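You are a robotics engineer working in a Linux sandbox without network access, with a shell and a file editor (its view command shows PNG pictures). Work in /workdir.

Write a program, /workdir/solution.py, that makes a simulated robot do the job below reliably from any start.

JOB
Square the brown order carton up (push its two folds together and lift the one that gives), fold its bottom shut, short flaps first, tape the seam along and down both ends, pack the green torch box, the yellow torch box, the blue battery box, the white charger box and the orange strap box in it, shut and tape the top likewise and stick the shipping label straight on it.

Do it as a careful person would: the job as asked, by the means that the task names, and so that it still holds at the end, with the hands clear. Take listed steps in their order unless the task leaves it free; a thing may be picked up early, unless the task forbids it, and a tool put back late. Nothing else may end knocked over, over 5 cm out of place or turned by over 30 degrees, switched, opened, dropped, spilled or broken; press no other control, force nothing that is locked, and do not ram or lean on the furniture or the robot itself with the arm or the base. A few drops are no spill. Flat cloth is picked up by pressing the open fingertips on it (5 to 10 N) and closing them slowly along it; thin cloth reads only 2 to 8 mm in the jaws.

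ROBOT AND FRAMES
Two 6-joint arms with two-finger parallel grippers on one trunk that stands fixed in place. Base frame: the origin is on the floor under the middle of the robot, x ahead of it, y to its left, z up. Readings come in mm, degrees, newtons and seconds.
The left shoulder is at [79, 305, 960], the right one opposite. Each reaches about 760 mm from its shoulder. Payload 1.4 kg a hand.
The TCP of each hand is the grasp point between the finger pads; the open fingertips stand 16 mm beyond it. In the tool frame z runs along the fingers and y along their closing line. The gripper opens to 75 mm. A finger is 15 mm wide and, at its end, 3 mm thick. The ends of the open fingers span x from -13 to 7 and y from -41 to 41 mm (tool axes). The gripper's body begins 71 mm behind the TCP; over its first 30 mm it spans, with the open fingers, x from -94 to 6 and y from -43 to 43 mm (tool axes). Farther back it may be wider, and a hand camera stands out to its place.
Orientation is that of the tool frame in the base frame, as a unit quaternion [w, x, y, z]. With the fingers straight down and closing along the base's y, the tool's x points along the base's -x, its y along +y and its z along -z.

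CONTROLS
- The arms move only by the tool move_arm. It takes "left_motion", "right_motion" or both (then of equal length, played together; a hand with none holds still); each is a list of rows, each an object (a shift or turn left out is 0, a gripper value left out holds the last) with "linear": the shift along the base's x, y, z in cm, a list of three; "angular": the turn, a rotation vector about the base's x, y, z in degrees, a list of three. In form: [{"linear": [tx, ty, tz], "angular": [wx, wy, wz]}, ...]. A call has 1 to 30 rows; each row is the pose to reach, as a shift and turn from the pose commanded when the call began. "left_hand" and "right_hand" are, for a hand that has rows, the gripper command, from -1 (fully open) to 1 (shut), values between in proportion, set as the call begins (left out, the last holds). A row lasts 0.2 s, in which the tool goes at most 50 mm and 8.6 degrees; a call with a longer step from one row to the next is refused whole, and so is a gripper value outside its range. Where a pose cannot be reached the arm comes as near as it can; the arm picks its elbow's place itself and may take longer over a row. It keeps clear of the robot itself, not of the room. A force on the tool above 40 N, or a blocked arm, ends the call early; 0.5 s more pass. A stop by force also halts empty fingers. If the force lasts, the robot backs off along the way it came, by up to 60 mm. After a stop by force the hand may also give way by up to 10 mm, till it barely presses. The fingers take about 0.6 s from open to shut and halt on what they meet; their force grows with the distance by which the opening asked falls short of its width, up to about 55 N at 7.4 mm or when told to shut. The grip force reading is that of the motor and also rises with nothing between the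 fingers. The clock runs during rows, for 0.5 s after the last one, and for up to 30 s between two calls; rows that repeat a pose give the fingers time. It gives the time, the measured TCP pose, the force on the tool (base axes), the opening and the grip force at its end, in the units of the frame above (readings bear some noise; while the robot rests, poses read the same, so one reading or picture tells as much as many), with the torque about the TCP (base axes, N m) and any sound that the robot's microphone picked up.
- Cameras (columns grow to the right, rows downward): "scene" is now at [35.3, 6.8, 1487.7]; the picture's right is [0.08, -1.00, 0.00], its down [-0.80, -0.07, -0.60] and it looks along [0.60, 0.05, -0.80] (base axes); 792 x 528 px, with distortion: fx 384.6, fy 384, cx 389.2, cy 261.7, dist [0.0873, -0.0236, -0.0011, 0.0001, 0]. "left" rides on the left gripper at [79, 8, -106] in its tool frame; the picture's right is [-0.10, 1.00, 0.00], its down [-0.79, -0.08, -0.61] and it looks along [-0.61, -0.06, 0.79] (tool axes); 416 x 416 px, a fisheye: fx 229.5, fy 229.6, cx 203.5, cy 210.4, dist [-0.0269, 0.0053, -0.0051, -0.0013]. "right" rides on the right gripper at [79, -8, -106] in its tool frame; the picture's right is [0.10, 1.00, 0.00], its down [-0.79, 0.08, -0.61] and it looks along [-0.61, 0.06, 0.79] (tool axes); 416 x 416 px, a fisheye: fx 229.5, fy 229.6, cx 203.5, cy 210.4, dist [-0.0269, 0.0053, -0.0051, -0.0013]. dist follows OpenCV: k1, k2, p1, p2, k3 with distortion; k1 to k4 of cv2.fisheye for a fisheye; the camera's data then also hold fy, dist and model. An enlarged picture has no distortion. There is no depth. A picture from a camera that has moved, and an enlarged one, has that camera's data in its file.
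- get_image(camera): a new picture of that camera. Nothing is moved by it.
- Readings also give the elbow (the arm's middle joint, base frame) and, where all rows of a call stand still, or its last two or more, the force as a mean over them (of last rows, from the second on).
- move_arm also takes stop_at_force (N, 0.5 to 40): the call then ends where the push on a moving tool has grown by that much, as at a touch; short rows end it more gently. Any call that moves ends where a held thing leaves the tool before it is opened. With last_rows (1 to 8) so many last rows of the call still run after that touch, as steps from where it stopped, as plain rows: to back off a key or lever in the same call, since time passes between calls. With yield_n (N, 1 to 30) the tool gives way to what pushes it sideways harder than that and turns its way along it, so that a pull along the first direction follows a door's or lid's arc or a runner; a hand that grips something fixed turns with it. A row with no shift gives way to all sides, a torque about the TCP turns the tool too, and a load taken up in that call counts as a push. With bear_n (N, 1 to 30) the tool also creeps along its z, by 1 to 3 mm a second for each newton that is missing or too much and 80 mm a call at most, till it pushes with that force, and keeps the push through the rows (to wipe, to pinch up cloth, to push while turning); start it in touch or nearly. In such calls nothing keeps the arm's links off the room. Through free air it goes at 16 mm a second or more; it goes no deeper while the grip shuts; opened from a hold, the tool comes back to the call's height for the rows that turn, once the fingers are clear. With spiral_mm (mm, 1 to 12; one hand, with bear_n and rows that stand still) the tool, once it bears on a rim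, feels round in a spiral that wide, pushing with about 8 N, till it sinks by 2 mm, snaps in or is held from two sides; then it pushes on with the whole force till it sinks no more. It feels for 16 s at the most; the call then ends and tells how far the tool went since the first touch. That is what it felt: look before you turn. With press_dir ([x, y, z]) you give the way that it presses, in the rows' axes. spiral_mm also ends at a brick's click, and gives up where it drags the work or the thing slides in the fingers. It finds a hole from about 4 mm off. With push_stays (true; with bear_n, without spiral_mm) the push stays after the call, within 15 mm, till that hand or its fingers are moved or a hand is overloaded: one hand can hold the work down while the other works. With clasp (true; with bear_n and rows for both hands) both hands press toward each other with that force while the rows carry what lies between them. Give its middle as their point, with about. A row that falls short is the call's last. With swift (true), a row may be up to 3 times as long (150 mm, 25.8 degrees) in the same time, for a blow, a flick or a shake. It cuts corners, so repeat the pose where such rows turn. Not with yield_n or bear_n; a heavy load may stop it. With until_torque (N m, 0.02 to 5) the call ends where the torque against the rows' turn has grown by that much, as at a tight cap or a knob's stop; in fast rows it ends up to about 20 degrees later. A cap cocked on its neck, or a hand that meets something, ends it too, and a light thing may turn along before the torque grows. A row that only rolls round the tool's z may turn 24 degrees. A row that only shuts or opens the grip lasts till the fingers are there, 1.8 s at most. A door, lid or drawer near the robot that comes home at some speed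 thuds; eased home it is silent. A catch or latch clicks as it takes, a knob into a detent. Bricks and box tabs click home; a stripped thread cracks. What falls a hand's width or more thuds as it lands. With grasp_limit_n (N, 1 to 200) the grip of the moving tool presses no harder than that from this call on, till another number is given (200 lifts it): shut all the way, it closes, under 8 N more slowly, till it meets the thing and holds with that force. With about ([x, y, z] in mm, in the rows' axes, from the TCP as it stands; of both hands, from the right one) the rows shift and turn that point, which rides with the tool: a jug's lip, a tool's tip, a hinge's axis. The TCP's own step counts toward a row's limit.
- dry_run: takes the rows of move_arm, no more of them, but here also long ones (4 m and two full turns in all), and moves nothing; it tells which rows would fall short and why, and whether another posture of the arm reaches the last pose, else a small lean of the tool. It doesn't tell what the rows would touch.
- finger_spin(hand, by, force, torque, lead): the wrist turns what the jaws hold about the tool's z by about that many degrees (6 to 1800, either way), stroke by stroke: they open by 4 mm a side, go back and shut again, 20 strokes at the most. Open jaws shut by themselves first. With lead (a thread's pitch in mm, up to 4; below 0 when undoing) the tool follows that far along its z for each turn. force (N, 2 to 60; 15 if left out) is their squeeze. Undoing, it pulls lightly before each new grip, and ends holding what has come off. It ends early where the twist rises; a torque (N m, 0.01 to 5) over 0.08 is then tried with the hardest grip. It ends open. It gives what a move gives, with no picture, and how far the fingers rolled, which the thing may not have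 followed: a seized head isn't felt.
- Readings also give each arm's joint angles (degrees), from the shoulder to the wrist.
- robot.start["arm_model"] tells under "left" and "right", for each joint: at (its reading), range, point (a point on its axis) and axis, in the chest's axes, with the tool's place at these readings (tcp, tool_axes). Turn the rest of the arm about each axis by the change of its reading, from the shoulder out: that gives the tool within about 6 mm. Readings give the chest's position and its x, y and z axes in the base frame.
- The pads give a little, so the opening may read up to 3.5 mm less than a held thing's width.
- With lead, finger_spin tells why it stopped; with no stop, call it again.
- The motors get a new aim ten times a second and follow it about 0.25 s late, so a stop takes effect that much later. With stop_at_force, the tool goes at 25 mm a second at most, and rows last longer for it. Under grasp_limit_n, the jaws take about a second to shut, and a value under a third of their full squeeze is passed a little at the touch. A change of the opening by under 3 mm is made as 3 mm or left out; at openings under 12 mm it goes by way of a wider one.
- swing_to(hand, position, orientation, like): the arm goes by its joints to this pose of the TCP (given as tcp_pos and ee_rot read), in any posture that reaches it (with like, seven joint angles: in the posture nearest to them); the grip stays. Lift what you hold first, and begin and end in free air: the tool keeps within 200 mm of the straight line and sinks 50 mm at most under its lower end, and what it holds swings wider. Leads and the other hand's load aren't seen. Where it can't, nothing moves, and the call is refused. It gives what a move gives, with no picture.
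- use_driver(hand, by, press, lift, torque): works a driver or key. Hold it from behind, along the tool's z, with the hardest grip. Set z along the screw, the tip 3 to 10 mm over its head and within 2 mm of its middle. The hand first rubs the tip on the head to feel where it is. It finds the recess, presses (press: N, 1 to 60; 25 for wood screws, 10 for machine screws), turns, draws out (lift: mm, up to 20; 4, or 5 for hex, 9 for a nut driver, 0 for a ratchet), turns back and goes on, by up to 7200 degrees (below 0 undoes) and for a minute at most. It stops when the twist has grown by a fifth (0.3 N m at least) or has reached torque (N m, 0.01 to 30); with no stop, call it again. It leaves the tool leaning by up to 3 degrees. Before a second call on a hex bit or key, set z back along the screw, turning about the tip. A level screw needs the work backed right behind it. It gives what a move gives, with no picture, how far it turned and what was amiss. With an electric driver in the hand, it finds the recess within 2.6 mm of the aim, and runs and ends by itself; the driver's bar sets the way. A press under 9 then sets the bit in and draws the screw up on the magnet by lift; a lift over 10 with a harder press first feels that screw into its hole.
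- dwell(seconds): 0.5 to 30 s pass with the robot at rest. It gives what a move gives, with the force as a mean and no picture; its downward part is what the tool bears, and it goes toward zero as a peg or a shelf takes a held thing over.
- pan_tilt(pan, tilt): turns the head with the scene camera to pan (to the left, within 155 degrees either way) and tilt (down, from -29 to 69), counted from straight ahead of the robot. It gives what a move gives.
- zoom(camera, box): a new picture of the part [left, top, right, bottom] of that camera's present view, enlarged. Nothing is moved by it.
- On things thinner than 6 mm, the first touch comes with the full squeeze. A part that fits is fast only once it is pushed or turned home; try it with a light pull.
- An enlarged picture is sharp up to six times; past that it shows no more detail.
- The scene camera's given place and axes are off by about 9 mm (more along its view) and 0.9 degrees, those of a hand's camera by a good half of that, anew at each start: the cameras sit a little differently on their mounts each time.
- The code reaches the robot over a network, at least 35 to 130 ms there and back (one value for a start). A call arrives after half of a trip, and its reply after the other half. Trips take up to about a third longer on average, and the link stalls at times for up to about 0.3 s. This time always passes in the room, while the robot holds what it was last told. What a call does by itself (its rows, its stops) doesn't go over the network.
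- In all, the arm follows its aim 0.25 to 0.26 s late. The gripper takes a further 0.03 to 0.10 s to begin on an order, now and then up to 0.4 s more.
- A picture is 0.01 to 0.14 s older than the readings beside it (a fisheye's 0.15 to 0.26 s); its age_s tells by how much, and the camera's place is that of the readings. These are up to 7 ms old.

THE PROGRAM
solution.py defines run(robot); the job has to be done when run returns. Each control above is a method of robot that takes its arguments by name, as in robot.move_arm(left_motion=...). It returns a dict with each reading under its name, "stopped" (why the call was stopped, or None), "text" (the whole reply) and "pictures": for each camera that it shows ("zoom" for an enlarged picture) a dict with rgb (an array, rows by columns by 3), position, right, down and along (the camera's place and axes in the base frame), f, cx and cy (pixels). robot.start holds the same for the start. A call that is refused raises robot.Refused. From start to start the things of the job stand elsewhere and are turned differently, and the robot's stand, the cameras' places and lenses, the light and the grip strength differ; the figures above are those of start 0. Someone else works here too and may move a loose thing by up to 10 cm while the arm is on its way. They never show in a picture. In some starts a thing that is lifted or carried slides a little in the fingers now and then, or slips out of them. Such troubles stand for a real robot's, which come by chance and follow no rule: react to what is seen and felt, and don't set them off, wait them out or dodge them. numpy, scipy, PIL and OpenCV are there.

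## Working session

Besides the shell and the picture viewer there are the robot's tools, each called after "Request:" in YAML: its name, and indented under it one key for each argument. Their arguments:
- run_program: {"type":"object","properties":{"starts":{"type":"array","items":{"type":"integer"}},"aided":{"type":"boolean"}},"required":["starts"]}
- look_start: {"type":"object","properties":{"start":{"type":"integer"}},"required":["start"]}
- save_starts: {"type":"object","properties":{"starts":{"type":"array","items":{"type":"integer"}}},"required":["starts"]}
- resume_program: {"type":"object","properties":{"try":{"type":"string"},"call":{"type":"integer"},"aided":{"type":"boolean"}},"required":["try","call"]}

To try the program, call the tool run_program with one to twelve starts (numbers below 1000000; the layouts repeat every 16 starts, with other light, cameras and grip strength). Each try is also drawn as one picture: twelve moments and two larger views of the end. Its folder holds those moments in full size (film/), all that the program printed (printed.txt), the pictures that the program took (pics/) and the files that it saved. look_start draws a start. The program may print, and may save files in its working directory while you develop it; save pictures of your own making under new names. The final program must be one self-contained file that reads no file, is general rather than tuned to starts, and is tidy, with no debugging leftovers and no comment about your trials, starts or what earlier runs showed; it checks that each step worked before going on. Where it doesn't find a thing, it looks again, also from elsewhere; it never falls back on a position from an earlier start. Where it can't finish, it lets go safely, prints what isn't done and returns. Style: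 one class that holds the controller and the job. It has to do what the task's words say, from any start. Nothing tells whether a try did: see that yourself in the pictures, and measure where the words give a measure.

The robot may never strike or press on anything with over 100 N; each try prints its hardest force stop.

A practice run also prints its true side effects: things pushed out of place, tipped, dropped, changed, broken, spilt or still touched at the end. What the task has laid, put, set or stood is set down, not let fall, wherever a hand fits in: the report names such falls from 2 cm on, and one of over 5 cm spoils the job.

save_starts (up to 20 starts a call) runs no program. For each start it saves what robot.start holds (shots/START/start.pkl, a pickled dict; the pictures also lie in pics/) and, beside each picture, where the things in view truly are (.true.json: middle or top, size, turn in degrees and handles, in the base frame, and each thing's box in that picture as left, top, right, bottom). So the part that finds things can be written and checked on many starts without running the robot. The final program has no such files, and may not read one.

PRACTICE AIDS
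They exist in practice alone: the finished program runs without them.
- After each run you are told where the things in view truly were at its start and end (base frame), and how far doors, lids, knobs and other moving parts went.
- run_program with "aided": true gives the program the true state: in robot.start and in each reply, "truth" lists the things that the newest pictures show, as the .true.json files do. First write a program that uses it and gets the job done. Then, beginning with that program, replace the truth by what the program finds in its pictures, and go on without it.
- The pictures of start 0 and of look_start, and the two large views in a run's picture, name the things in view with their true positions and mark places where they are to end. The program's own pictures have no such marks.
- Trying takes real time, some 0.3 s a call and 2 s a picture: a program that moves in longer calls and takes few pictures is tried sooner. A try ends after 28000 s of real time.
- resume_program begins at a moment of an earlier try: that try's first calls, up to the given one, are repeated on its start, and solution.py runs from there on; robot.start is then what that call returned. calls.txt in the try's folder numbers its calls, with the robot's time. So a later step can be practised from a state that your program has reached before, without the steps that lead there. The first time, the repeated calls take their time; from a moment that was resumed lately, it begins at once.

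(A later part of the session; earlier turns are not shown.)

```bash
cd /workdir; cat src/f_pack.py; cat dev/lg.sh dev/pl.sh dev/fo.sh dev/rl.sh
```

```text
    # ------------------------------------------------------------ packing

    def plan_grip(self, colour, B, offset, obstacles):
        """The most upright way to take a box at B: the tool's pose, its lean along the box and its opening. None if there is none."""
        size = GOODS[colour]
        opening = min(FULL_OPENING, size[1] + 26)
        tilts = np.linspace(-1, 1, 9) * (20 if colour in TORCHES else 12)
        options = sorted(itertools.product((0, 180), (0, -7, 7, -14, 14), tilts), key=lambda option: abs(option[1]) + abs(option[2]))
        grips = np.array([B @ pose(R=rot(Z, flip)) @ box_grip(size, offset, lean, tilt) for flip, lean, tilt in options])
        rooms = [self.room('left', poses, obstacles, opening) + 6 for poses in (grips, grips @ pose(-55 * Z))]
        margins = [solve('left', poses)[1] for poses in (shifted(grips, -15 * Z), shifted(grips, 25 * Z) @ pose(-45 * Z))]
        for wanted in (4, 1):
            for T, (_, lean, _), room in zip(grips, options, np.min(rooms + margins, 0)):
                if room > wanted:
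                    return T, lean, opening
        return None

    def shift_to_reach(self, colour, offset):
        B = self.poses[colour]
        inward = unit((LEFT_SHOULDER - B[:3, 3]) * (1, 1, 0))
        distances = (distance for distance in range(0, 150, 10) if self.plan_grip(colour, shifted(B, distance * inward), offset, []))
        return (next(distances, 150) + (15 if colour in TORCHES else 35)) * inward

    def make_way(self, colour, shift):
        """Draw nearer the boxes that a box's shift would leave no room for a finger beside."""
        B, distance = self.poses[colour], np.linalg.norm(shift)
        shares = np.linspace(0, 1, int(distance / 4) + 2)
        swept = placed(shifted(B, shares[:, None] * shift), box_beads(GOODS[colour]))
        for other in TORCHES if colour in TORCHES else SMALL_GOODS:
            if other in self.solids and (self.poses[other] - B)[:3, 3] @ shift > 25 * distance:
                tight = gap_to_solids(swept, self.solids[other], floor=0) < 22
                if tight[:-2].any():
                    self.draw_nearer(other, (1.1 - shares[tight.argmax()]) * shift)

    def draw_nearer(self, colour, shift):
        """Hook the shut fingers behind a box and slide it toward the robot. A box out of their reach is drawn a little by its top."""
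        self.make_way(colour, shift)
        self.see_box(colour)
        B, size, outward = self.poses[colour], np.array(GOODS[colour]), -unit(shift)
        edge = np.min(size[:2] / 2 / (np.abs(outward @ B[:3, :2]) + 1e-6))
        obstacles, options = self.obstacles(colour, 'order board'), []
        for beyond, slant, side in itertools.product((9, 5, 0, -5), range(20, 72, 4), (1, -1)):
            tip = B[:3, 3] + (edge + beyond) * outward + (size[2] / 2 - max(0, beyond) / 2) * Z
            T = at_tip(tip, frame(outward * np.tan(np.radians(slant)) - Z, side * np.cross(Z, outward)))
            room = self.room('left', np.array([T, shifted(T, 30 * Z), shifted(T, shift / 3)]), obstacles, 0).min()
            options.append((min(room, 6) + beyond - 0.1 * slant - 99 * (room < -3), beyond, T, tip))
        merit, beyond, T, tip = max(options, key=lambda option: option[0])
        if merit < -50:
            raise RuntimeError(f'the {colour} box is out of reach')
        if beyond < 5:
            shift = -outward * min(np.linalg.norm(shift), size[1] * 0.6)
        self.travel(left=shifted(T, 30 * Z), grip={'left': 0})
        self.go(left=[T, loaded('left', T, (-3.5 * Z, tip))], step=10, rest=2)
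        self.go(left=[loaded('left', shifted(T, share * shift), (-3.5 * Z - 2.5 * outward, tip + share * shift)) for share in (0, 1)], step=10)
        self.go(left=[shifted(T, shift + 5 * outward + height * Z) for height in (0, 50)], step=20)
        self.set_box(colour, shifted(B, shift))
        self.park('left')
        self.see_box(colour)

    def close_on(self, colour, T):
        """Bring the open jaws down round a box and shut them. The height of a small box's grip is felt from what it lies on."""
        size, up = GOODS[colour], -T[:3, 2]
        if colour in TORCHES:
            if self.descend('left', T, 45 * up) > 16:
                return False
        else:
            rise = size[2] - 11 - self.opening['left'] / 2 * abs(T[2, 1])
            higher = self.descend('left', shifted(T, -rise * up), (rise + 35) * up, beyond=12)
            self.go(left=shifted(T, (higher + 2) * up), step=8, rest=2)
        self.grip('left', 0, rest=8, grasp_limit_n=BOX_SQUEEZE)
        return self.width('left') > min(size) - 6

    def take_box(self, colour, offset):
        """Returns the tool's lean along the box."""
        size, misses = GOODS[colour], 0
        for _ in range(10):
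            view = self.see_box(colour)
            B = self.poses[colour]
            plan = self.plan_grip(colour, B, offset, self.obstacles(colour, 'order board', *(SMALL_GOODS if colour in TORCHES else ())))
            if plan is None:
                self.draw_nearer(colour, self.shift_to_reach(colour, offset))
                continue
            T, lean, opening = plan
            T = shifted(T, (0, 9, -9)[misses % 3] * B[:3, 1])
            self.travel(left=T @ pose(-55 * Z), grip={'left': opening})
            if self.box_has_moved(colour, view):
                self.park('left')
                continue
            if self.close_on(colour, T):
                self.load['left'] = placed(inverse(box_grip(size, offset, lean)), box_beads(size))
                self.box_taken_at = self.tool('left')
                del self.solids[colour]
                self.go(left=[shifted(T, 15 * Z), shifted(T, 25 * Z) @ pose(-45 * Z)], step=15)
                return lean
            misses += 1
            self.grip('left', opening)
            self.go(left=T @ pose(-55 * Z))
            self.park('left')
        raise RuntimeError(f'the {colour} box could not be taken')

    def put_box_back(self):
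        T = self.box_taken_at
        self.travel(left=shifted(T, 25 * Z) @ pose(-45 * Z), step=28)
        self.go(left=[shifted(T, 15 * Z), T], step=10, rest=3)
        self.load['left'] = None
        self.grip('left', min(self.width('left') + 16, FULL_OPENING))
        self.go(left=T @ pose(-55 * Z))

    def floor(self):
        """Frame in the middle of the upright carton's floor, with x along the carton and y toward the robot."""
        return level(*self.place, TABLE + 2 * CARD + 0.5) @ pose(R=rot(Z, 90))

    def entry(self, T):
        """The way down between the flaps, in the middle of the carton, toward the tool's pose T."""
        floor = self.floor()
        middle = shifted(T, -0.7 * floor[:3, 1] * (floor[:3, 1] @ (T - floor)[:3, 3]) - T[2, 3] * Z)
        return [within_reach('left', shifted(middle, height * Z), -floor[:3, 0]) for height in (1000, 960, 920, 885)]

    def roomiest(self, poses):
        """Of the left tool's poses in the carton, the one that keeps the hand and wrist farthest from the flaps."""
        beads = self.beads('left', solve('left', np.array(poses))[0], 45)[:, UPPER_BEADS:]
        high = np.flatnonzero(beads[0, :, 2] > TABLE + DEPTH)
        return poses[gap_to_solids(beads[:, high], self.carton_at()).argmax()]

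    def set_in(self, T, beyond, gap):
        """Set the left hand's box down in the carton with the tool at about T, and open the jaws by gap."""
        way, across = self.entry(T), self.floor()[:3, 1]
        self.travel(left=way[0], step=30)
        self.go(left=way[1:], step=20, rest=0)
        for shift in (0, 8, -8, 16, -16):
            if self.descend('left', shifted(T, shift * across), 72 * Z, beyond) < 12 + beyond:
                self.go(left=shifted(self.aim['left'], -0.6 * min(self.lag('left')[2] + 3, 0) * Z), step=8)
                self.load['left'] = None
                self.grip('left', self.width('left') + gap)
                if self.width('left') < self.opening['left'] - 1.2:
                    self.grip('left', self.width('left') - 2)
                return
        raise RuntimeError('something is in the way in the carton')

    def push_to_wall(self, side):
        """Feel the top of the torch box just set in, and push it to its wall. Returns the frame of the lane beside it."""
        def fingers(y, z):
            return floor @ at_tip(vec(5, side * y, z), rot(X, -7 * (side < 0)) @ frame(-Z, X))

        floor, (_, width, height) = self.floor(), GOODS['green']
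        outward = side * floor[:3, 1]
        self.go(left=shifted(self.aim['left'], 55 * Z), step=15, rest=0)
        self.grip('left', 0, rest=2)
        higher = self.descend('left', fingers(35, height), 28 * Z, beyond=12)
        if abs(higher) > 18:
            raise RuntimeError('the torch box does not lie flat in the carton')
        floor = shifted(floor, higher * Z)
        self.go(left=fingers(35, height + 20), step=15, rest=0)
        for y in (-8, 0, -16, 8):
            if self.descend('left', fingers(y, height - 22), 42 * Z) < 13:
                self.go(left=shifted(self.aim['left'], (40 - y) * outward), step=6, rest=2)
                face = outward @ (apply(self.tool('left'), (0, 0, 12)) - floor[:3, 3]) + 4
                self.go(left=shifted(self.aim['left'], -20 * outward), step=10, rest=0)
                return shifted(floor, outward * (face - (WIDTH - CARD) / 2 + width))
        raise RuntimeError('the torch boxes lie askew')

    def pack_box(self, colour):
        """The torch boxes go along the walls, blue and white in the lane between them, and orange on top of blue."""
        size, lane = GOODS[colour], None
        side = 1 if colour in ('yellow', 'white') else -1
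        lean = self.take_box(colour, 0 if colour in TORCHES else 18 * side)
        self.see_carton()
        if colour in TORCHES:
            hold = box_grip(size, 0, lean, -7 * (side < 0))
            self.set_in(self.roomiest([self.floor() @ pose((x, 35 * side, size[2] / 2)) @ hold for x in range(-25, 26, 5)]), 12, 12)
            self.packed.append(colour)
            lane = self.push_to_wall(side)
        else:
            # The fingers thicken upward, so they stop short of the floor in order not to wedge in the lane.
            height = {'blue': 36, 'white': 41, 'orange': 53}[colour]
            tcp = self.floor() @ self.middle_lane @ pose((23 * side, 0, height))
            self.set_in(self.roomiest([tcp @ pose(R=rot(Y, lean) @ frame(-Z, X)) for lean in range(-12, 13, 2)]), 0, 5)
            self.packed.append(colour)
        self.go(left=shifted(self.aim['left'], 55 * Z), step=15, rest=2)
        if self.lag('left')[2] > 14:
            self.grip('left', max(0, self.width('left') - 6))
        self.go(left=self.entry(self.aim['left'])[::-1], step=25)
        self.park('left')
        self.see_carton()
        if lane is not None:
            self.middle_lane = inverse(self.floor()) @ lane

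    def pack(self):
        self.park()
        for colour in GOODS:
            if colour not in self.packed:
                self.pack_box(colour)
        self.grip('left', 40, rest=1, grasp_limit_n=200)

#!/bin/bash
# usage: lg.sh run [egrep pattern] [width]
grep -vE "^#[0-9]+ (zoom|get_image)" /workdir/runs/$1*/log.txt | grep -E "${2:-.}" | sed -E "s/<(main|go):[0-9]+//; s/ g \[.*//; s/(kw|lw|rw) [-0-9.]+ ?//g; s/array\(//; s/  +/ /g" | cut -c1-${3:-210}
#!/bin/bash
# carton places per step
for r in "$@"; do echo "== $r squeezes $(bash /workdir/dev/lg.sh $r 'squeeze' | grep -c ' l p')"; bash /workdir/dev/lg.sh $r 'see_carton|see_tube|STEP|Trouble' 70 | sed -n '/STEP 2/,$p' | sed -E "s/ \('err'.*//; s/ None//; s/^#[0-9]+ see_(carton|tube) //; s/(STEP [0-9]+).*/\n\1/; s/\.[0-9]* / /; s/\.[0-9]* / /" | uniq | tr '\n' ' ' | sed -E 's/ +/ /g; s/(#[0-9]+) STEP/\n\1 S/g'; echo; done
#!/bin/bash
# usage: fo.sh run from-pattern  : flap log
sed -n "/$2/,\$p" /workdir/runs/$1/log.txt | grep -E "zoom|push|fold_flaps|Trouble|!" | sed -E 's/<(fold|succ|see|locate)[a-z_]*:[0-9]+//g; s/close_up:[0-9]+//; s/ w [0-9.]+ q.*//; s/(kw|lw|rw|ltf|rtf) [-0-9.]+ ?//g; s/\.0\b//g; s/[][(),'"'"']//g; s/  +/ /g' | cut -c1-130
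#!/bin/bash
grep -E "ROLL|FAIL|Trouble" /workdir/runs/$1*/log.txt | sed -E "s/ROLL //; s/  +/ /g" | cut -c1-${2:-150}
```

```bash
cd /workdir; sed -n '/^#22[0-9] /,/^#275 /p' runs/137_start24/log.txt | cut -c1-260 | head -70
```

```text
#220 zoom close_up:872<locate:925 (([404.0, -4.0, 925.0], -88.0, 180), 'lbf 89.9 ltf 0 lw 91.9 rtf -0 rw 91.9')
#220 see_carton [406.6  -5.1   2.1] 90.0 ('err', array([ 2.1, -3.6,  0. ]), -0.4, 91.9)
#221 carry_carton:1236<turn_carton:1262 l p [388.3 162.2 835.8] lag [ -2.2 -23.8  13. ] F [-0.5  8.4  1.3] w 74.3 q [ 19  17 165 -70  83   9]
#221 carry_carton:1236<turn_carton:1262 r p [ 401.2 -172.5  837.4] lag [-6.6 21.8  6.9] F [-0.4 -7.4  0.7] w 74.3 q [ 12  18 162 -67  73   5]
#223 carry_carton:1237<turn_carton:1262 l p [387.1 285.6 804.7] lag [ -2.9 -21.    4.4] F [-0.6  5.6  1.6] w 74.5 q [-8 58 73 78 68 -8]
#223 carry_carton:1237<turn_carton:1262 r p [386.7 -47.9 804.9] lag [-0.1 21.1  5.7] F [-0.1 -6.3  0. ] w 74.3 q [23 60 66 66 57 25]
#224 carry_carton:1238<turn_carton:1262 l p [386.  286.1 803.3] lag [-2.  -7.7 -0.8] F [2.8 2.7 0.6] w 74.7 q [-8 58 73 78 68 -7]
#224 carry_carton:1238<turn_carton:1262 r p [386.3 -49.7 801.3] lag [-0.8  9.1  2. ] F [ 1.1 -2.6  1.4] w 74.7 q [23 60 67 66 57 25]
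#225 carry_carton:1239<turn_carton:1262 l p [386.3 315.9 810.6] lag [-1.5  1.3  1.6] F [-0.4 -1.4  0.1] w 74.9 q [-11  59  70  81  70 -11]
#225 carry_carton:1239<turn_carton:1262 r p [383.8 -77.9 809.1] lag [ 1.1 -1.9  3. ] F [0.2 0.4 0. ] w 74.9 q [19 58 70 68 58 21]
#226 zoom close_up:872<locate:925 (([479.0, 119.0, 790.0], -87.0, 90), 'kbf 89.9 fbf 90.1 lbf 89.9 ltf 0 lw 91.9 rbf 89.9 rtf -0 rw 91.9')
#226 see_carton [389.8 116.8   2.4] 90.0 ('err', array([2.3, 0.3, 0. ]), -0.5, 91.9)
#226 STEP 8 pack the boxes t=499
#227 travel:827<park:839 l p [ 119.4  568.6 1049.5] lag [-3.4 -1.7 -0.6] F [-0.6  0.2 -0.1] w 74.9 q [-74   1  87  80  90 -19]
#228 travel:827<park:839 r p [ 116.3 -568.6 1044.9] lag [-0.4  1.6  4. ] F [ 0.8 -0.7  0.7] w 74.9 q [-75   1  88  79  90 -20]
#229 zoom close_up:872<locate:925 (None, '')
#229 see_box green [645.1 502.2 776. ] err [ 0.1 -0.8  0. ] -0.2
#230 travel:827<take_box:1756 l p [629.5 497.9 846.6] lag [ 0.4 -0.  -2.4] F [-8.  -1.7 -1. ] w 74.9 q [ -15   60   49   49   90 -109]
#231 zoom close_up:872<box_has_moved:1036 (None, 'fbf 90.1 ftf 0.6 lbf 89.9 ltf 0 lw 91.9')
#231 moved? green False
#232 descend:738<close_on:1735 l p [633.2 498.7 836.5] lag [ 0.3  0.1 -1.6] F [-0.5 -0.3  0. ] w 74.9 q [ -15   63   47   49   90 -109]
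#233 descend:741<close_on:1735 l p [642.3 500.7 815.2] lag [-0.7  0.3 -2.8] F [-0.5  0.4  0.1] w 74.9 q [ -15   67   43   49   90 -109]
#234 descend:741<close_on:1735 l p [647.5 502.1 793.8] lag [ 2.   0.9 -2.4] F [-3.3 -1.3  0.8] w 74.9 q [ -15   71   40   48   90 -109]
#235 grip:734<close_on:1741 l p [649.1 502.3 794.7] lag [ 0.3  0.7 -3.3] F [1.1 0.1 0.2] w 63.6 q [ -15   71   40   48   90 -109]
#236 ! take_box:1764<pack_box:1837 ['stopped in row 6 (left hand): the held thing left the tool; the commanded pose is now the measured one']
#238 Trouble ('stopped in row 6 (left hand): the held thing left the tool; the commanded pose is now the measured one') take_box:1764<pack_box:1837<pack:1863
#239 back_off:836<let_go:1981 l p [634.6 497.7 852.3] lag [ 0.  -0.9  0. ] F [0.9 1.1 0.1] w 0.0 q [ -15   63   42   54   90 -109]
#240 back_off:836<let_go:1981 r p [ 116.8 -568.3 1044.8] lag [0. 0. 0.] F [-0.2 -0.1 -0.2] w 74.9 q [-75   1  88  80  90 -20]
#241 travel:827<park:839 l p [ 115.7  566.8 1049.6] lag [ 0.3  0.1 -0.7] F [ 0.1 -0.1  0.8] w 0.0 q [-75   0  88  80  90 -20]
#242 travel:827<park:839 r p [ 116.4 -567.3 1047.2] lag [-0.5  0.3  1.7] F [-0.3  0.1 -0.3] w 74.9 q [-75   0  88  80  90 -20]
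#243 get_image overview:856<succeeds:1995 (([479.0, 119.0, 790.0], -87.0, 90), '')
#243 STEP 8 pack the boxes t=534
#244 zoom close_up:872<locate:925 (([479.0, 119.0, 790.0], -87.0, 90), '')
#244 see_box green [645.5 497.7 776. ] err [ 0.5 -1.3  0. ] -0.2
#245 travel:827<take_box:1756 l p [628.3 492.  845.5] lag [ 2.1  1.4 -1.3] F [-5.5 -1.2 -0.4] w 74.9 q [ -15   60   51   48   90 -109]
#246 zoom close_up:872<box_has_moved:1036 (([479.0, 119.0, 790.0], -87.0, 90), 'ftf 0.6 lbf 89.9 ltf 0 lw 91.9')
#246 moved? green False
#247 descend:738<close_on:1735 l p [632.2 493.4 836.9] lag [ 1.6  0.9 -2. ] F [-1.7 -0.3 -0.5] w 74.9 q [ -15   61   49   48   90 -109]
#248 descend:741<close_on:1735 l p [641.3 495.8 813.3] lag [ 2.   1.4 -1.3] F [-1.8 -1.7  0. ] w 74.9 q [ -15   66   45   48   90 -109]
#249 descend:741<close_on:1735 l p [648.3 497.9 794.6] lag [ 2.9  1.3 -3.6] F [-2.6 -1.2 -0.3] w 74.9 q [ -15   71   40   48   90 -109]
#250 grip:734<close_on:1741 l p [648.7 498.  793.3] lag [ 2.5  1.2 -2.3] F [0.6 0.5 1.1] w 64.0 q [ -15   71   40   48   90 -109]
#251 ! take_box:1764<pack_box:1837 ['stopped in row 6 (left hand): the held thing left the tool; the commanded pose is now the measured one']
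#253 Trouble ('stopped in row 6 (left hand): the held thing left the tool; the commanded pose is now the measured one') take_box:1764<pack_box:1837<pack:1863
#254 back_off:836<let_go:1981 l p [636.3 494.8 846.1] lag [ 0.   0.3 -0.4] F [-1.7 -0.3 -0.2] w 0.0 q [ -15   63   43   53   90 -109]
#255 back_off:836<let_go:1981 r p [ 116.5 -567.4 1047.5] lag [0. 0. 0.] F [-0.1  0.   0.1] w 74.9 q [-75   0  88  80  90 -20]
#256 travel:827<park:839 l p [ 116.1  569.9 1045.7] lag [-0.1 -3.   3.2] F [0.5 2.5 1.8] w 0.0 q [-75   0  88  79  90 -20]
#257 travel:827<park:839 r p [ 116.3 -567.6 1047.9] lag [-0.4  0.6  1. ] F [0.  0.5 0.3] w 74.9 q [-75   0  88  80  90 -20]
#258 get_image overview:856<succeeds:1995 (([479.0, 119.0, 790.0], -87.0, 90), '')
#258 STEP 8 pack the boxes t=561
#259 zoom close_up:872<locate:925 (([479.0, 119.0, 790.0], -87.0, 90), '')
#259 see_box green [646.  494.2 776. ] err [-0.  -0.8  0. ] 0.1
#260 travel:827<take_box:1756 l p [629.5 491.7 846.1] lag [ 1.4 -2.  -1.9] F [ 1.2 -0.2 -0.6] w 74.9 q [ -15   60   50   49   90 -108]
#261 zoom close_up:872<box_has_moved:1036 (([479.0, 119.0, 790.0], -87.0, 90), 'ftf 0.6 lbf 89.9 ltf 0 lw 91.9')
#261 moved? green False
#262 descend:738<close_on:1735 l p [633.6 492.4 837.5] lag [ 0.7 -1.8 -2.6] F [-1.7  0.1 -0.4] w 74.9 q [ -15   62   49   48   90 -108]
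#263 descend:741<close_on:1735 l p [641.3 492.5 815. ] lag [ 1.7 -1.5 -3.7] F [-2.3  0.   0.9] w 74.9 q [ -14   66   45   48   90 -108]
#264 descend:741<close_on:1735 l p [649.2 493.6 793.1] lag [ 1.6 -0.5 -2.8] F [-0.9 -1.3  0.8] w 74.9 q [ -14   71   41   47   90 -108]
#265 grip:734<close_on:1741 l p [650.  493.4 792.5] lag [ 0.8 -0.3 -2.2] F [-1.  -0.2  1.4] w 64.6 q [ -14   71   40   47   90 -108]
#266 take_box:1764<pack_box:1837 l p [629.9 488.4 846.4] lag [ 4.9  2.4 13.7] F [ 1.2  0.6 -0.6] w 58.3 q [ -14   62   44   54   90 -108]
#267 zoom close_up:872<locate:925 (([479.0, 119.0, 790.0], -87.0, 90), 'ftf 0.6 lbf 89.9 ltf 0 lw 91.9')
#267 see_carton [389.6 116.3   2.5] 90.0 ('err', array([2. , 2.1, 0. ]), -0.5, 0)
#268 travel:827<set_in:1799 l p [399.  122.6 997.6] lag [1.6 0.1 2.4] F [-0.7  0.4 -2. ] w 58.3 q [ 38  28  68  81 102 -49]
#269 set_in:1800<pack_box:1841 l p [398.7 121.  885. ] lag [1.6 1.9 0. ] F [-0.1  0.1 -0.7] w 58.3 q [ 37  32  87  60 100 -50]
#270 descend:738<set_in:1802 l p [422.6 123.4 863.7] lag [3.3 0.5 0.1] F [-1.3  0.3 -1.8] w 58.3 q [ 35  37  83  58 100 -52]
#271 descend:741<set_in:1802 l p [427.2 123.  828. ] lag [ 1.9  1.4 -0. ] F [-0.7  0.6 -0.3] w 58.3 q [ 35  41  86  52 100 -53]
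#272 descend:741<set_in:1802 l p [427.2 122.9 799.1] lag [  1.8   1.5 -19.1] F [-1.8  0.2  7.3] w 57.6 q [ 35  43  89  46 100 -53]
#273 set_in:1803<pack_box:1841 l p [427.3 123.  799.6] lag [  1.7   1.4 -10. ] F [-0.4 -0.9  4.4] w 57.6 q [ 35  43  89  46 100 -53]
#274 grip:734<set_in:1805 l p [426.3 123.2 799.2] lag [ 2.7  1.1 -9.6] F [0.1 0.7 0.7] w 69.5 q [ 35  43  89  46 100 -53]
#275 push_to_wall:1818<pack_box:1843 l p [427.7 125.7 841.6] lag [ 1.5 -1.4  3.1] F [ 0.6 -1.  -0.5] w 69.5 q [ 34  40  85  55 100 -53]
```

```bash
cd /workdir; cat dev/harness.py 2>/dev/null | head -150; ls dev
```

```text
import pickle, base64, time, traceback, sys
np.set_printoptions(precision=1, suppress=True, linewidth=220)
class Dev(CartonPacker):
    def __init__(s, robot):
        super().__init__(robot); s.calls=0; s.truth={}; s.done=0; s.log=open('log.txt','w')
        if STATE: vars(s).update(pickle.loads(base64.b64decode(STATE)))
        else: s.note(robot.start)
        if isinstance(s.tint,dict): s.tint=s.tint['scene']; s.fresh=True
    def say(s,*a,loud=False):
        print('#%d'%s.calls,*a,file=s.log,flush=True)
        if loud or VERBOSE: print('#%d'%s.calls,*a)
    def save(s):
        d={k:v for k,v in vars(s).items() if k not in('robot','log') and not callable(v)}; d['reading']={k:v for k,v in s.reading.items() if k not in('pictures','truth','arm_model','text')}
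        pickle.dump(d,open('state_%d.pkl'%s.calls,'wb'))
    def note(s,r):
        for t in r.get('truth') or []: s.truth[t['name'].replace('brown order ','')]=dict(t,call=s.calls)
    def where(s):
        f=sys._getframe(2); names=[]
        while f:
            if f.f_code.co_name not in('call','send','play','go','flaps','go_both','wrapped','work','run','<module>','<lambda>') and f.f_globals is globals(): names.append('%s:%d'%(f.f_code.co_name,f.f_lineno))
            f=f.f_back
        return '<'.join(names[:2])
    def call(s,control,**k):
        s.save(); s.calls+=1; r=super().call(control,**k); s.note(r)
        extra=[l for l in r['text'].split('\n') if not l.startswith(('clock','left_','right_','chest','head','stops so far','left joints','right joints')) and control=='move_arm']
        if extra: s.say('!',s.where(),extra,loud='heard' not in extra[0])
        if control in('zoom','get_image'): print('#%d'%s.calls,control,s.where(),s.brief(),file=s.log,flush=True)
        return r
    def brief(s):
        t={n:v for n,v in s.truth.items() if v['call']==s.calls}; c=t.get('carton')
        return (c and (c['centre'],c['yaw'],c['tilt'])), ' '.join('%s %g'%(''.join(w[0] if w!='back' else 'k' for w in n.split()[1:]),v['now']) for n,v in sorted(t.items()) if 'now' in v)
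    def play(s,rows,grip=None,**k):
        w=s.where(); super().play(rows,grip,**k)
        for h in rows: print('#%d'%s.calls,w,h[0],'p',s.tool(h)[:3,3],'lag',s.lag(h),'F',np.array(s.reading[h+'_ft_force']),'w',s.width(h),'q',solve(h,s.tool(h))[0].round().astype(int),file=s.log,flush=True)
        if any(w.startswith(k+':') or k=='fold_long_flap' and k in w for k in (PEEK or '').split(',') if k): s.peek(w)
    def peek(s,tag):
        # practice only: one more picture, to log the truth
        if not PEEK: return
        P=s.body()[:3,3]+Z*60; s.close_up(P,330); t=s.truth; g=t.get('red tape gun'); o=[]
        if s.load['right'] is not None and g and g['call']==s.calls and s.gun_grip is not None:
            G=s.tool('right')@inverse(s.gun_grip); o=['gun err',G[:3,3]-g['centre'],'roller',apply(inverse(s.rim()),apply(G,ROLLER)),g['yaw'],g['tilt']]
        s.say('peek',tag,s.brief(),*o,s.sounds.count('rip'),s.box_truth())
    def box_truth(s):
        b=s.true_body(); o=[]
        for k in GOODS:
            t=[v for n,v in s.truth.items() if n.startswith(k) and 'size' in v]
            if t and t[0]['call']==s.calls:
                p=np.array(t[0]['centre'])
                if s.load['left'] is not None and np.linalg.norm(p-s.tool('left')[:3,3])<70: o.append('%s HELD %s'%(k[0],apply(inverse(s.tool('left')),p)))
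                if b and np.abs(p-b[0])[:2].max()<125: o.append('%s %s y%d t%d'%(k[0],p-b[0]*(1,1,0),wrap(t[0]['yaw']-b[1]-90,180),t[0]['tilt']))
        return ' '.join(o)
    def true_body(s):
        t=s.truth; w=[t.get('carton %s wall'%n) for n in('left','right')]
        if all(w) and all(x['call']==s.calls for x in w):
            d=np.subtract(w[0]['centre'],w[1]['centre']); return np.mean([x['centre'] for x in w],0),np.degrees(np.arctan2(-d[0],d[1])),w[0]['now']
        c=t.get('carton')
        if c and c['call']==s.calls and not s.lying and s.shear>88:
            yaw=wrap(c['yaw']+90,180); u=rot(Z,yaw)@X; p=np.array(c['centre']); return p-u*91.5*np.sign(u@(p-s.body()[:3,3])),yaw,0
    def compare(s,name,args):
        key={'see_gun':('gun','red tape gun'),'see_label':('label','shipping label'),'see_box':(args and args[0],)*2}.get(name)
        if key:
            t=[v for n,v in s.truth.items() if n.startswith(key[1]) and 'size' in v]; P=s.poses[key[0]]
            if t: s.say(name,key[0],P[:3,3],'err',P[:3,3]-t[0]['centre'],'%.1f'%wrap(heading(P)-t[0]['yaw'],90),loud=t[0]['call']==s.calls and np.linalg.norm(P[:3,3]-t[0]['centre'])>5)
        elif name in('see_carton','see_tube'):
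            b=s.true_body(); s.say(name,s.place,'%.1f'%s.shear,b and ('err',s.body()[:3,3]-b[0],round(float(wrap(s.place[2]-b[1],180)),1),b[2]))
        elif name=='see_boards':
            t=s.truth.get('order board'); P=s.poses['order board']; B=s.poses['tools board']
            s.say('order',t and (P[:2,3]-t['centre'][:2],round(wrap(heading(P)-t['yaw'],180),1)),'tools',B[:2,3],round(heading(B),1),'label in board',apply(inverse(B),s.poses['label'][:3,3]),'card','card' in s.solids and s.solids['card'][0][0][:3,3])
    def steps(s):
        all_=super().steps()
        def wrap_step(i,name,step):
            def go():
                s.done=i; s.say('STEP',i,name,'t=%.0f'%s.reading['clock'])
                try: step()
                except RuntimeError as e: s.say('Trouble',repr(e)[12:],'<'.join('%s:%d'%(f.name,f.lineno) for f in traceback.extract_tb(e.__traceback__)[:0:-1] if f.name not in('play','go','wrapped','go_both','<lambda>')),loud=True); raise
                s.done=i+1; s.save()
            return name,go
        first=int(BEGIN) if BEGIN else s.done
        return [wrap_step(i,*x) for i,x in enumerate(all_) if first<=i<(int(UNTIL) if UNTIL else 99)]
def _moved(s,k,v):
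    r=CartonPacker.box_has_moved(s,k,v); s.say('moved?',k,r,loud=r); return r
Dev.box_has_moved=_moved
def _hook(name):
    def wrapped(s,*a,**k):
        r=getattr(CartonPacker,name)(s,*a,**k); s.compare(name,a); return r
    setattr(Dev,name,wrapped)
for _n in dir(CartonPacker):
    if _n.startswith('see_'): _hook(_n)
def main(c): c.work()
def run(robot):
    c=Dev(robot)
    try:
        if vars(c).pop('fresh',0): c.overview()
        main(c)
    except Exception as e: c.say('FAILED',repr(e),'<'.join('%s:%d'%(f.name,f.lineno) for f in traceback.extract_tb(e.__traceback__)[:-7:-1]),loud=True)
    c.save(); c.say('END step %d t=%.0f cpu=%.0f'%(c.done,c.reading['clock'],time.process_time()),loud=True)
    if not KEEP: robot.get_image(camera='scene'); robot.pan_tilt(pan=150,tilt=-29)
def _label(s,L,profile):
    r=CartonPacker.label_at(s,L,profile); t=s.truth.get('shipping label'); b=s.true_body()
    s.say('label_at',r[0][:3,3],'%.1f fit %.2f'%(heading(r[0]),r[1]),t and t['call']==s.calls and (t['centre'],t['yaw'],t['tilt']),b and (b[0],round(float(b[1]),1))); return r
Dev.label_at=_label
def _roll(s,*a,**k):
    r=CartonPacker.roll(s,*a,**k); s.say('ROLL',a[-1][:2],a[-1][3:] and a[-1][3],'->',r[0],[x for x in s.sounds if x]); return r
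Dev.roll=_roll
def _sight(s,*a,**k):
    CartonPacker.sight_gun(s,*a,**k); g=s.truth.get('red tape gun'); G=shifted(s.held_gun(),s.roller_error)
    s.say('ROLL sight',s.roller_error,g and g['call']==s.calls and ('centre err',G[:3,3]-g['centre'],g['yaw'],round(heading(G)),g['tilt'],round(float(np.degrees(np.arccos(G[2,2]))))))
Dev.sight_gun=_sight
def ends(c):
    """practice only: both hand cameras look at the end walls"""
    W=c.body(); goals={}
    for h,sd in SIDE.items():
        best=None
        for az,el,dist in itertools.product((20,35,50),(25,40),(230,270)):
            d=rot(Z,c.place[2]+sd*az)@vec(0,sd*np.cos(np.radians(el)),np.sin(np.radians(el))); wall=W[:3,3]+sd*125*rot(Z,c.place[2])@Y; eye=wall+dist*d
            for roll in range(0,360,30):
                R=frame(-d,rot(d,roll)@Z)@frame(vec(-0.45,0,0.89),X).T; T=pose(eye-R@vec(79,0,-106),R); r=min(c.room(h,T[None],c.obstacles(),0)[0],30)-0.2*az
                if best is None or r>best[0]: best=(r,T)
        goals[h]=best[1]
    for h in HANDS:
        c.travel(**{h:goals[h]},grip={h:75}); c.call('get_image',camera=h); c.park(h)
all.py
build.py
cards.json
common.py
ctl.py
draw.py
e1.py
e10.py
e11.py
e12.py
e13.py
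e14.py
e15.py
e16.py
e17.py
e18.py
e19.py
e2.py
e20.py
e21.py
e22.py
e23.py
e24.py
e25.py
e26.py
e27.py
e28.py
e29.py
e2b.py
e2c.py
e3.py
e30.py
e31.py
e32.py
e33.py
e34.py
e35.py
e36.py
e3b.py
e4.py
e40.py
e41.py
e42.py
e5.py
e50.py
e51.py
e52.py
e53.py
e54.py
e6.py
e60.py
e61.py
e62.py
e63.py
e64.py
e65.py
e7.py
e70.py
e71.py
e7b.py
e8.py
e80.py
e81.py
e82.py
e83.py
e84.py
e85.py
e9.py
e9b.py
e9c.py
ed.py
fl.sh
fo.sh
geo.py
harness.py
held.py
kin.py
last.py
layouts.py
lg.sh
mk.py
off.py
ov.py
picn.py
pl.sh
rl.sh
sheet.py
util.py
```

```bash
cd /workdir; sed -n '/STEP 12/,$p' runs/137_start24/log.txt | grep -v "^#[0-9]* zoom" | cut -c1-230 | head -48; grep -n "zoom" runs/137_start24/log.txt | sed -n '/#49[0-9]/,/#52[5-9]/p' | cut -c1-70
```

```text
#492 STEP 12 lay the label on the carton t=1048
#493 see_carton [450.6   1.2  -0.7] 89.2 ('err', array([ 2.1, -0.4,  0. ]), 0.3, 0)
#494 see_label label [ 471.1 -365.4  823. ] err [ 1.1 -2.4  0. ] 0.0
#495 travel:827<take_label:1887 r p [ 363.8 -365.9  833.8] lag [0.1 3.5 0.7] F [ 0.9 -0.6 -1.2] w 27.7 q [-35  22 169 -69  60  72]
#496 see_label label [ 471.1 -365.3  823. ] err [ 1.1 -2.3  0. ] -0.1
#497 take_label:1891<lay_label:1909 r p [ 395.8 -363.3  835.9] lag [ 0.1  0.9 -1.5] F [ 0.5 -0.3  0.1] w 27.7 q [-30  24 164 -66  64  75]
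#498 take_label:1892<lay_label:1909 r p [ 413.6 -362.1  834. ] lag [ 0.4  0.6 -1. ] F [-1.3  0.8  1. ] w 27.7 q [-27  25 160 -65  66  77]
#499 grip:734<take_label:1893 r p [ 416.8 -362.1  839.6] lag [-3.   0.6 -7. ] F [-0.8  0.5  0.6] w 0.2 q [-27  25 160 -67  66  76]
#500 take_label:1894<lay_label:1909 r p [ 364.4 -361.5  933.1] lag [-0.4 -0.9  1.5] F [ 0.5  1.3 -0.1] w 0.2 q [-34 -20 162 -19  61  73]
#501 label_at [ 425.3 -368.9  863. ] -8.6 fit 0.71 ([411.0, -360.0, 900.0], -94.0, 42) (array([448.5,   1.6, 790. ]), -1.0)
#502 travel:827<lay_label:1910 r p [401.2 -56.7 933.5] lag [ 0.6  0.6 -2.5] F [-0.3 -0.1  1. ] w 0.2 q [ 13  27 109  13  26  34]
#503 see_carton [450.7   0.7  -0.8] 89.2 ('err', array([ 2.1, -0.9,  0. ]), 0.2, 0)
#504 lay_label:1916<succeeds:1996 r p [402.4 -56.3 869.9] lag [-0.6 -0.2 -1.9] F [-0.6  0.1  0.2] w 0.2 q [ 13  36 112   1  26  34]
#505 see_carton [450.7   0.7  -0.8] 89.2 ('err', array([ 2.1, -0.9,  0. ]), 0.2, 0)
#506 label_at [413.6 -15.3 840. ] 89.1 fit 0.78 ([407.0, -13.0, 860.0], -5.0, 21) (array([448.5,   1.6, 790. ]), -1.0)
#507 lay_label:1916<succeeds:1996 r p [393.6 -41.3 866.6] lag [0.4 1.4 1.4] F [ 1.2 -0.3 -1.4] w 0.2 q [ 15  36 114  -5  27  38]
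#508 see_carton [450.7   0.7  -0.8] 89.2 ('err', array([ 2.1, -0.9,  0. ]), 0.2, 0)
#509 label_at [402.8  -0.1 840. ] 86.6 fit 0.78 ([399.0, 2.0, 858.0], -5.0, 19) (array([448.5,   1.6, 790. ]), -1.0)
#510 lay_label:1916<succeeds:1996 r p [393.5 -40.2 853.4] lag [ 0.5  0.8 -2.2] F [-0.3 -1.7  0.6] w 0.2 q [ 16  37 113   1  31  34]
#511 see_carton [450.8   0.7  -0.8] 89.2 ('err', array([ 2.2, -0.9,  0. ]), 0.2, 0)
#512 label_at [402.9   0.3 840. ] 85.8 fit 0.81 ([400.0, 4.0, 852.0], -5.0, 7) (array([448.5,   1.6, 790. ]), -1.0)
#513 lay_label:1916<succeeds:1996 r p [398.9 -39.7 853.2] lag [ 0.2  0.9 -2. ] F [-0.4 -0.9  0.1] w 0.2 q [ 16  39 107   9  30  28]
#514 see_carton [450.8   0.7  -0.8] 89.2 ('err', array([ 2.2, -0.9,  0. ]), 0.2, 0)
#515 label_at [406.    1.3 840. ] 88.9 fit 0.81 ([403.0, 5.0, 852.0], -2.0, 7) (array([448.5,   1.6, 790. ]), -1.0)
#516 grip:734<lay_label:1925 r p [399.4 -39.6 852.1] lag [-0.3  0.8 -0.8] F [ 0.2 -0.5 -0.5] w 12.2 q [ 16  39 106   9  30  28]
#517 lay_label:1926<succeeds:1996 r p [401.8 -98.3 888.8] lag [ 0.3 -0.4  3.6] F [ 0.3 -0.1  0. ] w 12.2 q [  8  35 101  33  28  12]
#517 STEP 13 rub the label down t=1086
#518 travel:827<park:839 r p [ 116.8 -568.6 1049. ] lag [-0.9  1.7 -0.1] F [ 0.9 -3.   1.8] w 12.2 q [-75   0  87  80  90 -20]
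#519 travel:827<reach_for:1116 l p [453.1 118.4 884.7] lag [-0.9 -0.7 -0.6] F [ 0.  -0.9  0.9] w 0.0 q [ 12  29  96  40  41 -72]
#520 see_carton [450.7   1.7  -0.7] 89.2 ('err', array([2.1, 0.1, 0. ]), 0.3, 0)
#521 rub_label:1940<succeeds:1996 l p [451.8 120.1 851.7] lag [-19.4  17.5 -32.8] F [ 1.5 -0.7  8.1] w 0.0 q [ 12  32 100  34  42 -72]
#522 see_carton [450.7   1.7  -0.7] 89.2 ('err', array([2.1, 0.1, 0. ]), 0.3, 0)
#523 label_at [570.7   2.6 840. ] 90.0 fit 0.00 ([129.0, -577.0, 990.0], -62.0, 89) (array([448.5,   1.6, 790. ]), -1.0)
#523 Trouble ('the label does not lie on the carton') rub_label:1944
#524 back_off:836<let_go:1981 l p [448.9 119.1 893.6] lag [3.  1.1 3. ] F [-0.2 -0.2 -1. ] w 0.0 q [ 12  28  96  42  42 -71]
#525 back_off:836<let_go:1981 r p [ 116.8 -568.7 1048.9] lag [0.1 0.2 0.1] F [-0.1  0.  -0.8] w 12.2 q [-75   0  87  80  90 -20]
#526 travel:827<park:839 l p [ 115.1  565.6 1046. ] lag [0.8 1.4 2.9] F [-0.3  0.1 -0.5] w 0.0 q [-75   0  89  80  90 -20]
#527 travel:827<park:839 r p [ 116.6 -568.1 1048.6] lag [-0.7  1.2  0.3] F [ 0.6 -1.2  0. ] w 12.2 q [-75   0  88  80  90 -20]
#528 get_image overview:856<succeeds:1995 (([540.0, 0.0, 790.0], -91.0, 90), '')
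#528 STEP 13 rub the label down t=1110
#529 travel:827<reach_for:1116 l p [452.2 118.  884.7] lag [-0.2  0.7 -0.6] F [1.1 0.  1.1] w 0.0 q [ 12  29  97  40  41 -72]
#530 see_carton [450.8   1.5  -0.6] 89.2 ('err', array([ 2.2, -0.1,  0. ]), 0.4, 0)
#531 rub_label:1940<succeeds:1996 l p [452.4 121.5 851.8] lag [-20.1  15.9 -32.9] F [ 2.2 -0.5  8.3] w 0.0 q [ 12  32 100  35  42 -72]
#532 see_carton [450.6   1.6  -0.7] 89.2 ('err', array([2.1, 0. , 0. ]), 0.3, 0)
#533 label_at [570.6   5.2 840. ] 89.9 fit 0.00 ([128.0, -576.0, 990.0], -62.0, 89) (array([448.5,   1.6, 790. ]), -1.0)
#533 Trouble ('the label does not lie on the carton') rub_label:1944
#534 back_off:836<let_go:1981 l p [451.8 120.6 894.2] lag [0.7 0.9 2.6] F [ 0.1  0.2 -1.4] w 0.0 q [ 12  29  95  43  42 -72]
#535 back_off:836<let_go:1981 r p [ 117.  -568.1 1048.3] lag [-0.4  0.   0. ] F [-0.1 -1.   0.8] w 12.2 q [-75   0  88  80  90 -20]
707:#492 zoom close_up:872<locate:925 (([540.0, 0.0, 790.0], -91.0, 90
710:#493 zoom close_up:872<locate:925 (([540.0, 0.0, 790.0], -91.0, 90
712:#494 zoom close_up:872<locate:925 (([540.0, 0.0, 790.0], -91.0, 90
715:#496 zoom close_up:872<locate:925 (([540.0, 0.0, 790.0], -91.0, 90
721:#501 zoom close_up:872<label_at:1877 (([540.0, 0.0, 790.0], -91.0,
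724:#503 zoom close_up:872<locate:925 (([540.0, 0.0, 790.0], -91.0, 90
727:#505 zoom close_up:872<locate:925 (([540.0, 0.0, 790.0], -91.0, 90
729:#506 zoom close_up:872<label_at:1877 (([540.0, 0.0, 790.0], -91.0,
732:#508 zoom close_up:872<locate:925 (([540.0, 0.0, 790.0], -91.0, 90
734:#509 zoom close_up:872<label_at:1877 (([540.0, 0.0, 790.0], -91.0,
737:#511 zoom close_up:872<locate:925 (([540.0, 0.0, 790.0], -91.0, 90
739:#512 zoom close_up:872<label_at:1877 (([540.0, 0.0, 790.0], -91.0,
742:#514 zoom close_up:872<locate:925 (([540.0, 0.0, 790.0], -91.0, 90
744:#515 zoom close_up:872<label_at:1877 (([540.0, 0.0, 790.0], -91.0,
751:#520 zoom close_up:872<locate:925 (([540.0, 0.0, 790.0], -91.0, 90
754:#522 zoom close_up:872<locate:925 (([540.0, 0.0, 790.0], -91.0, 90
756:#523 zoom close_up:872<label_at:1877 (([540.0, 0.0, 790.0], -91.0,
766:#530 zoom close_up:872<locate:925 (([540.0, 0.0, 790.0], -91.0, 90
769:#532 zoom close_up:872<locate:925 (([540.0, 0.0, 790.0], -91.0, 90
771:#533 zoom close_up:872<label_at:1877 (([540.0, 0.0, 790.0], -91.0,
781:#540 zoom close_up:872<locate:925 (([540.0, 0.0, 790.0], -91.0, 90
784:#542 zoom close_up:872<locate:925 (([540.0, 0.0, 790.0], -91.0, 90
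786:#543 zoom close_up:872<label_at:1877 (([540.0, 0.0, 790.0], -91.0,
796:#550 zoom close_up:872<locate:925 (([540.0, 0.0, 790.0], -91.0, 90
799:#552 zoom close_up:872<locate:925 (([540.0, 0.0, 790.0], -91.0, 90
801:#553 zoom close_up:872<label_at:1877 (([540.0, 0.0, 790.0], -91.0,
```

```bash
cd /workdir; python3 dev/picn.py 3 520 137_start24:501,506,515,523 && echo ok; ls runs/137_start24/film | head -20; cat runs/137_start24/printed.txt | tail -20 | cut -c1-250
```

```text
ok
00_0s.png
01_23s.png
02_48s.png
03_108s.png
04_191s.png
05_304s.png
06_495s.png
07_592s.png
08_736s.png
09_909s.png
10_1110s.png
11_1170s.png
#236 ! take_box:1764<pack_box:1837 ['stopped in row 6 (left hand): the held thing left the tool; the commanded pose is now the measured one']
#238 Trouble ('stopped in row 6 (left hand): the held thing left the tool; the commanded pose is now the measured one') take_box:1764<pack_box:1837<pack:1863
Trouble in trying to pack the boxes: stopped in row 6 (left hand): the held thing left the tool; the commanded pose is now the measured one
#251 ! take_box:1764<pack_box:1837 ['stopped in row 6 (left hand): the held thing left the tool; the commanded pose is now the measured one']
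#253 Trouble ('stopped in row 6 (left hand): the held thing left the tool; the commanded pose is now the measured one') take_box:1764<pack_box:1837<pack:1863
Trouble in trying to pack the boxes: stopped in row 6 (left hand): the held thing left the tool; the commanded pose is now the measured one
#523 Trouble ('the label does not lie on the carton') rub_label:1944
Trouble in trying to rub the label down: the label does not lie on the carton
#533 Trouble ('the label does not lie on the carton') rub_label:1944
Trouble in trying to rub the label down: the label does not lie on the carton
#543 Trouble ('the label does not lie on the carton') rub_label:1944
Trouble in trying to rub the label down: the label does not lie on the carton
#553 Trouble ('the label does not lie on the carton') rub_label:1944
Trouble in trying to rub the label down: the label does not lie on the carton
Not done: rub the label down
#557 END step 13 t=1167 cpu=63
```

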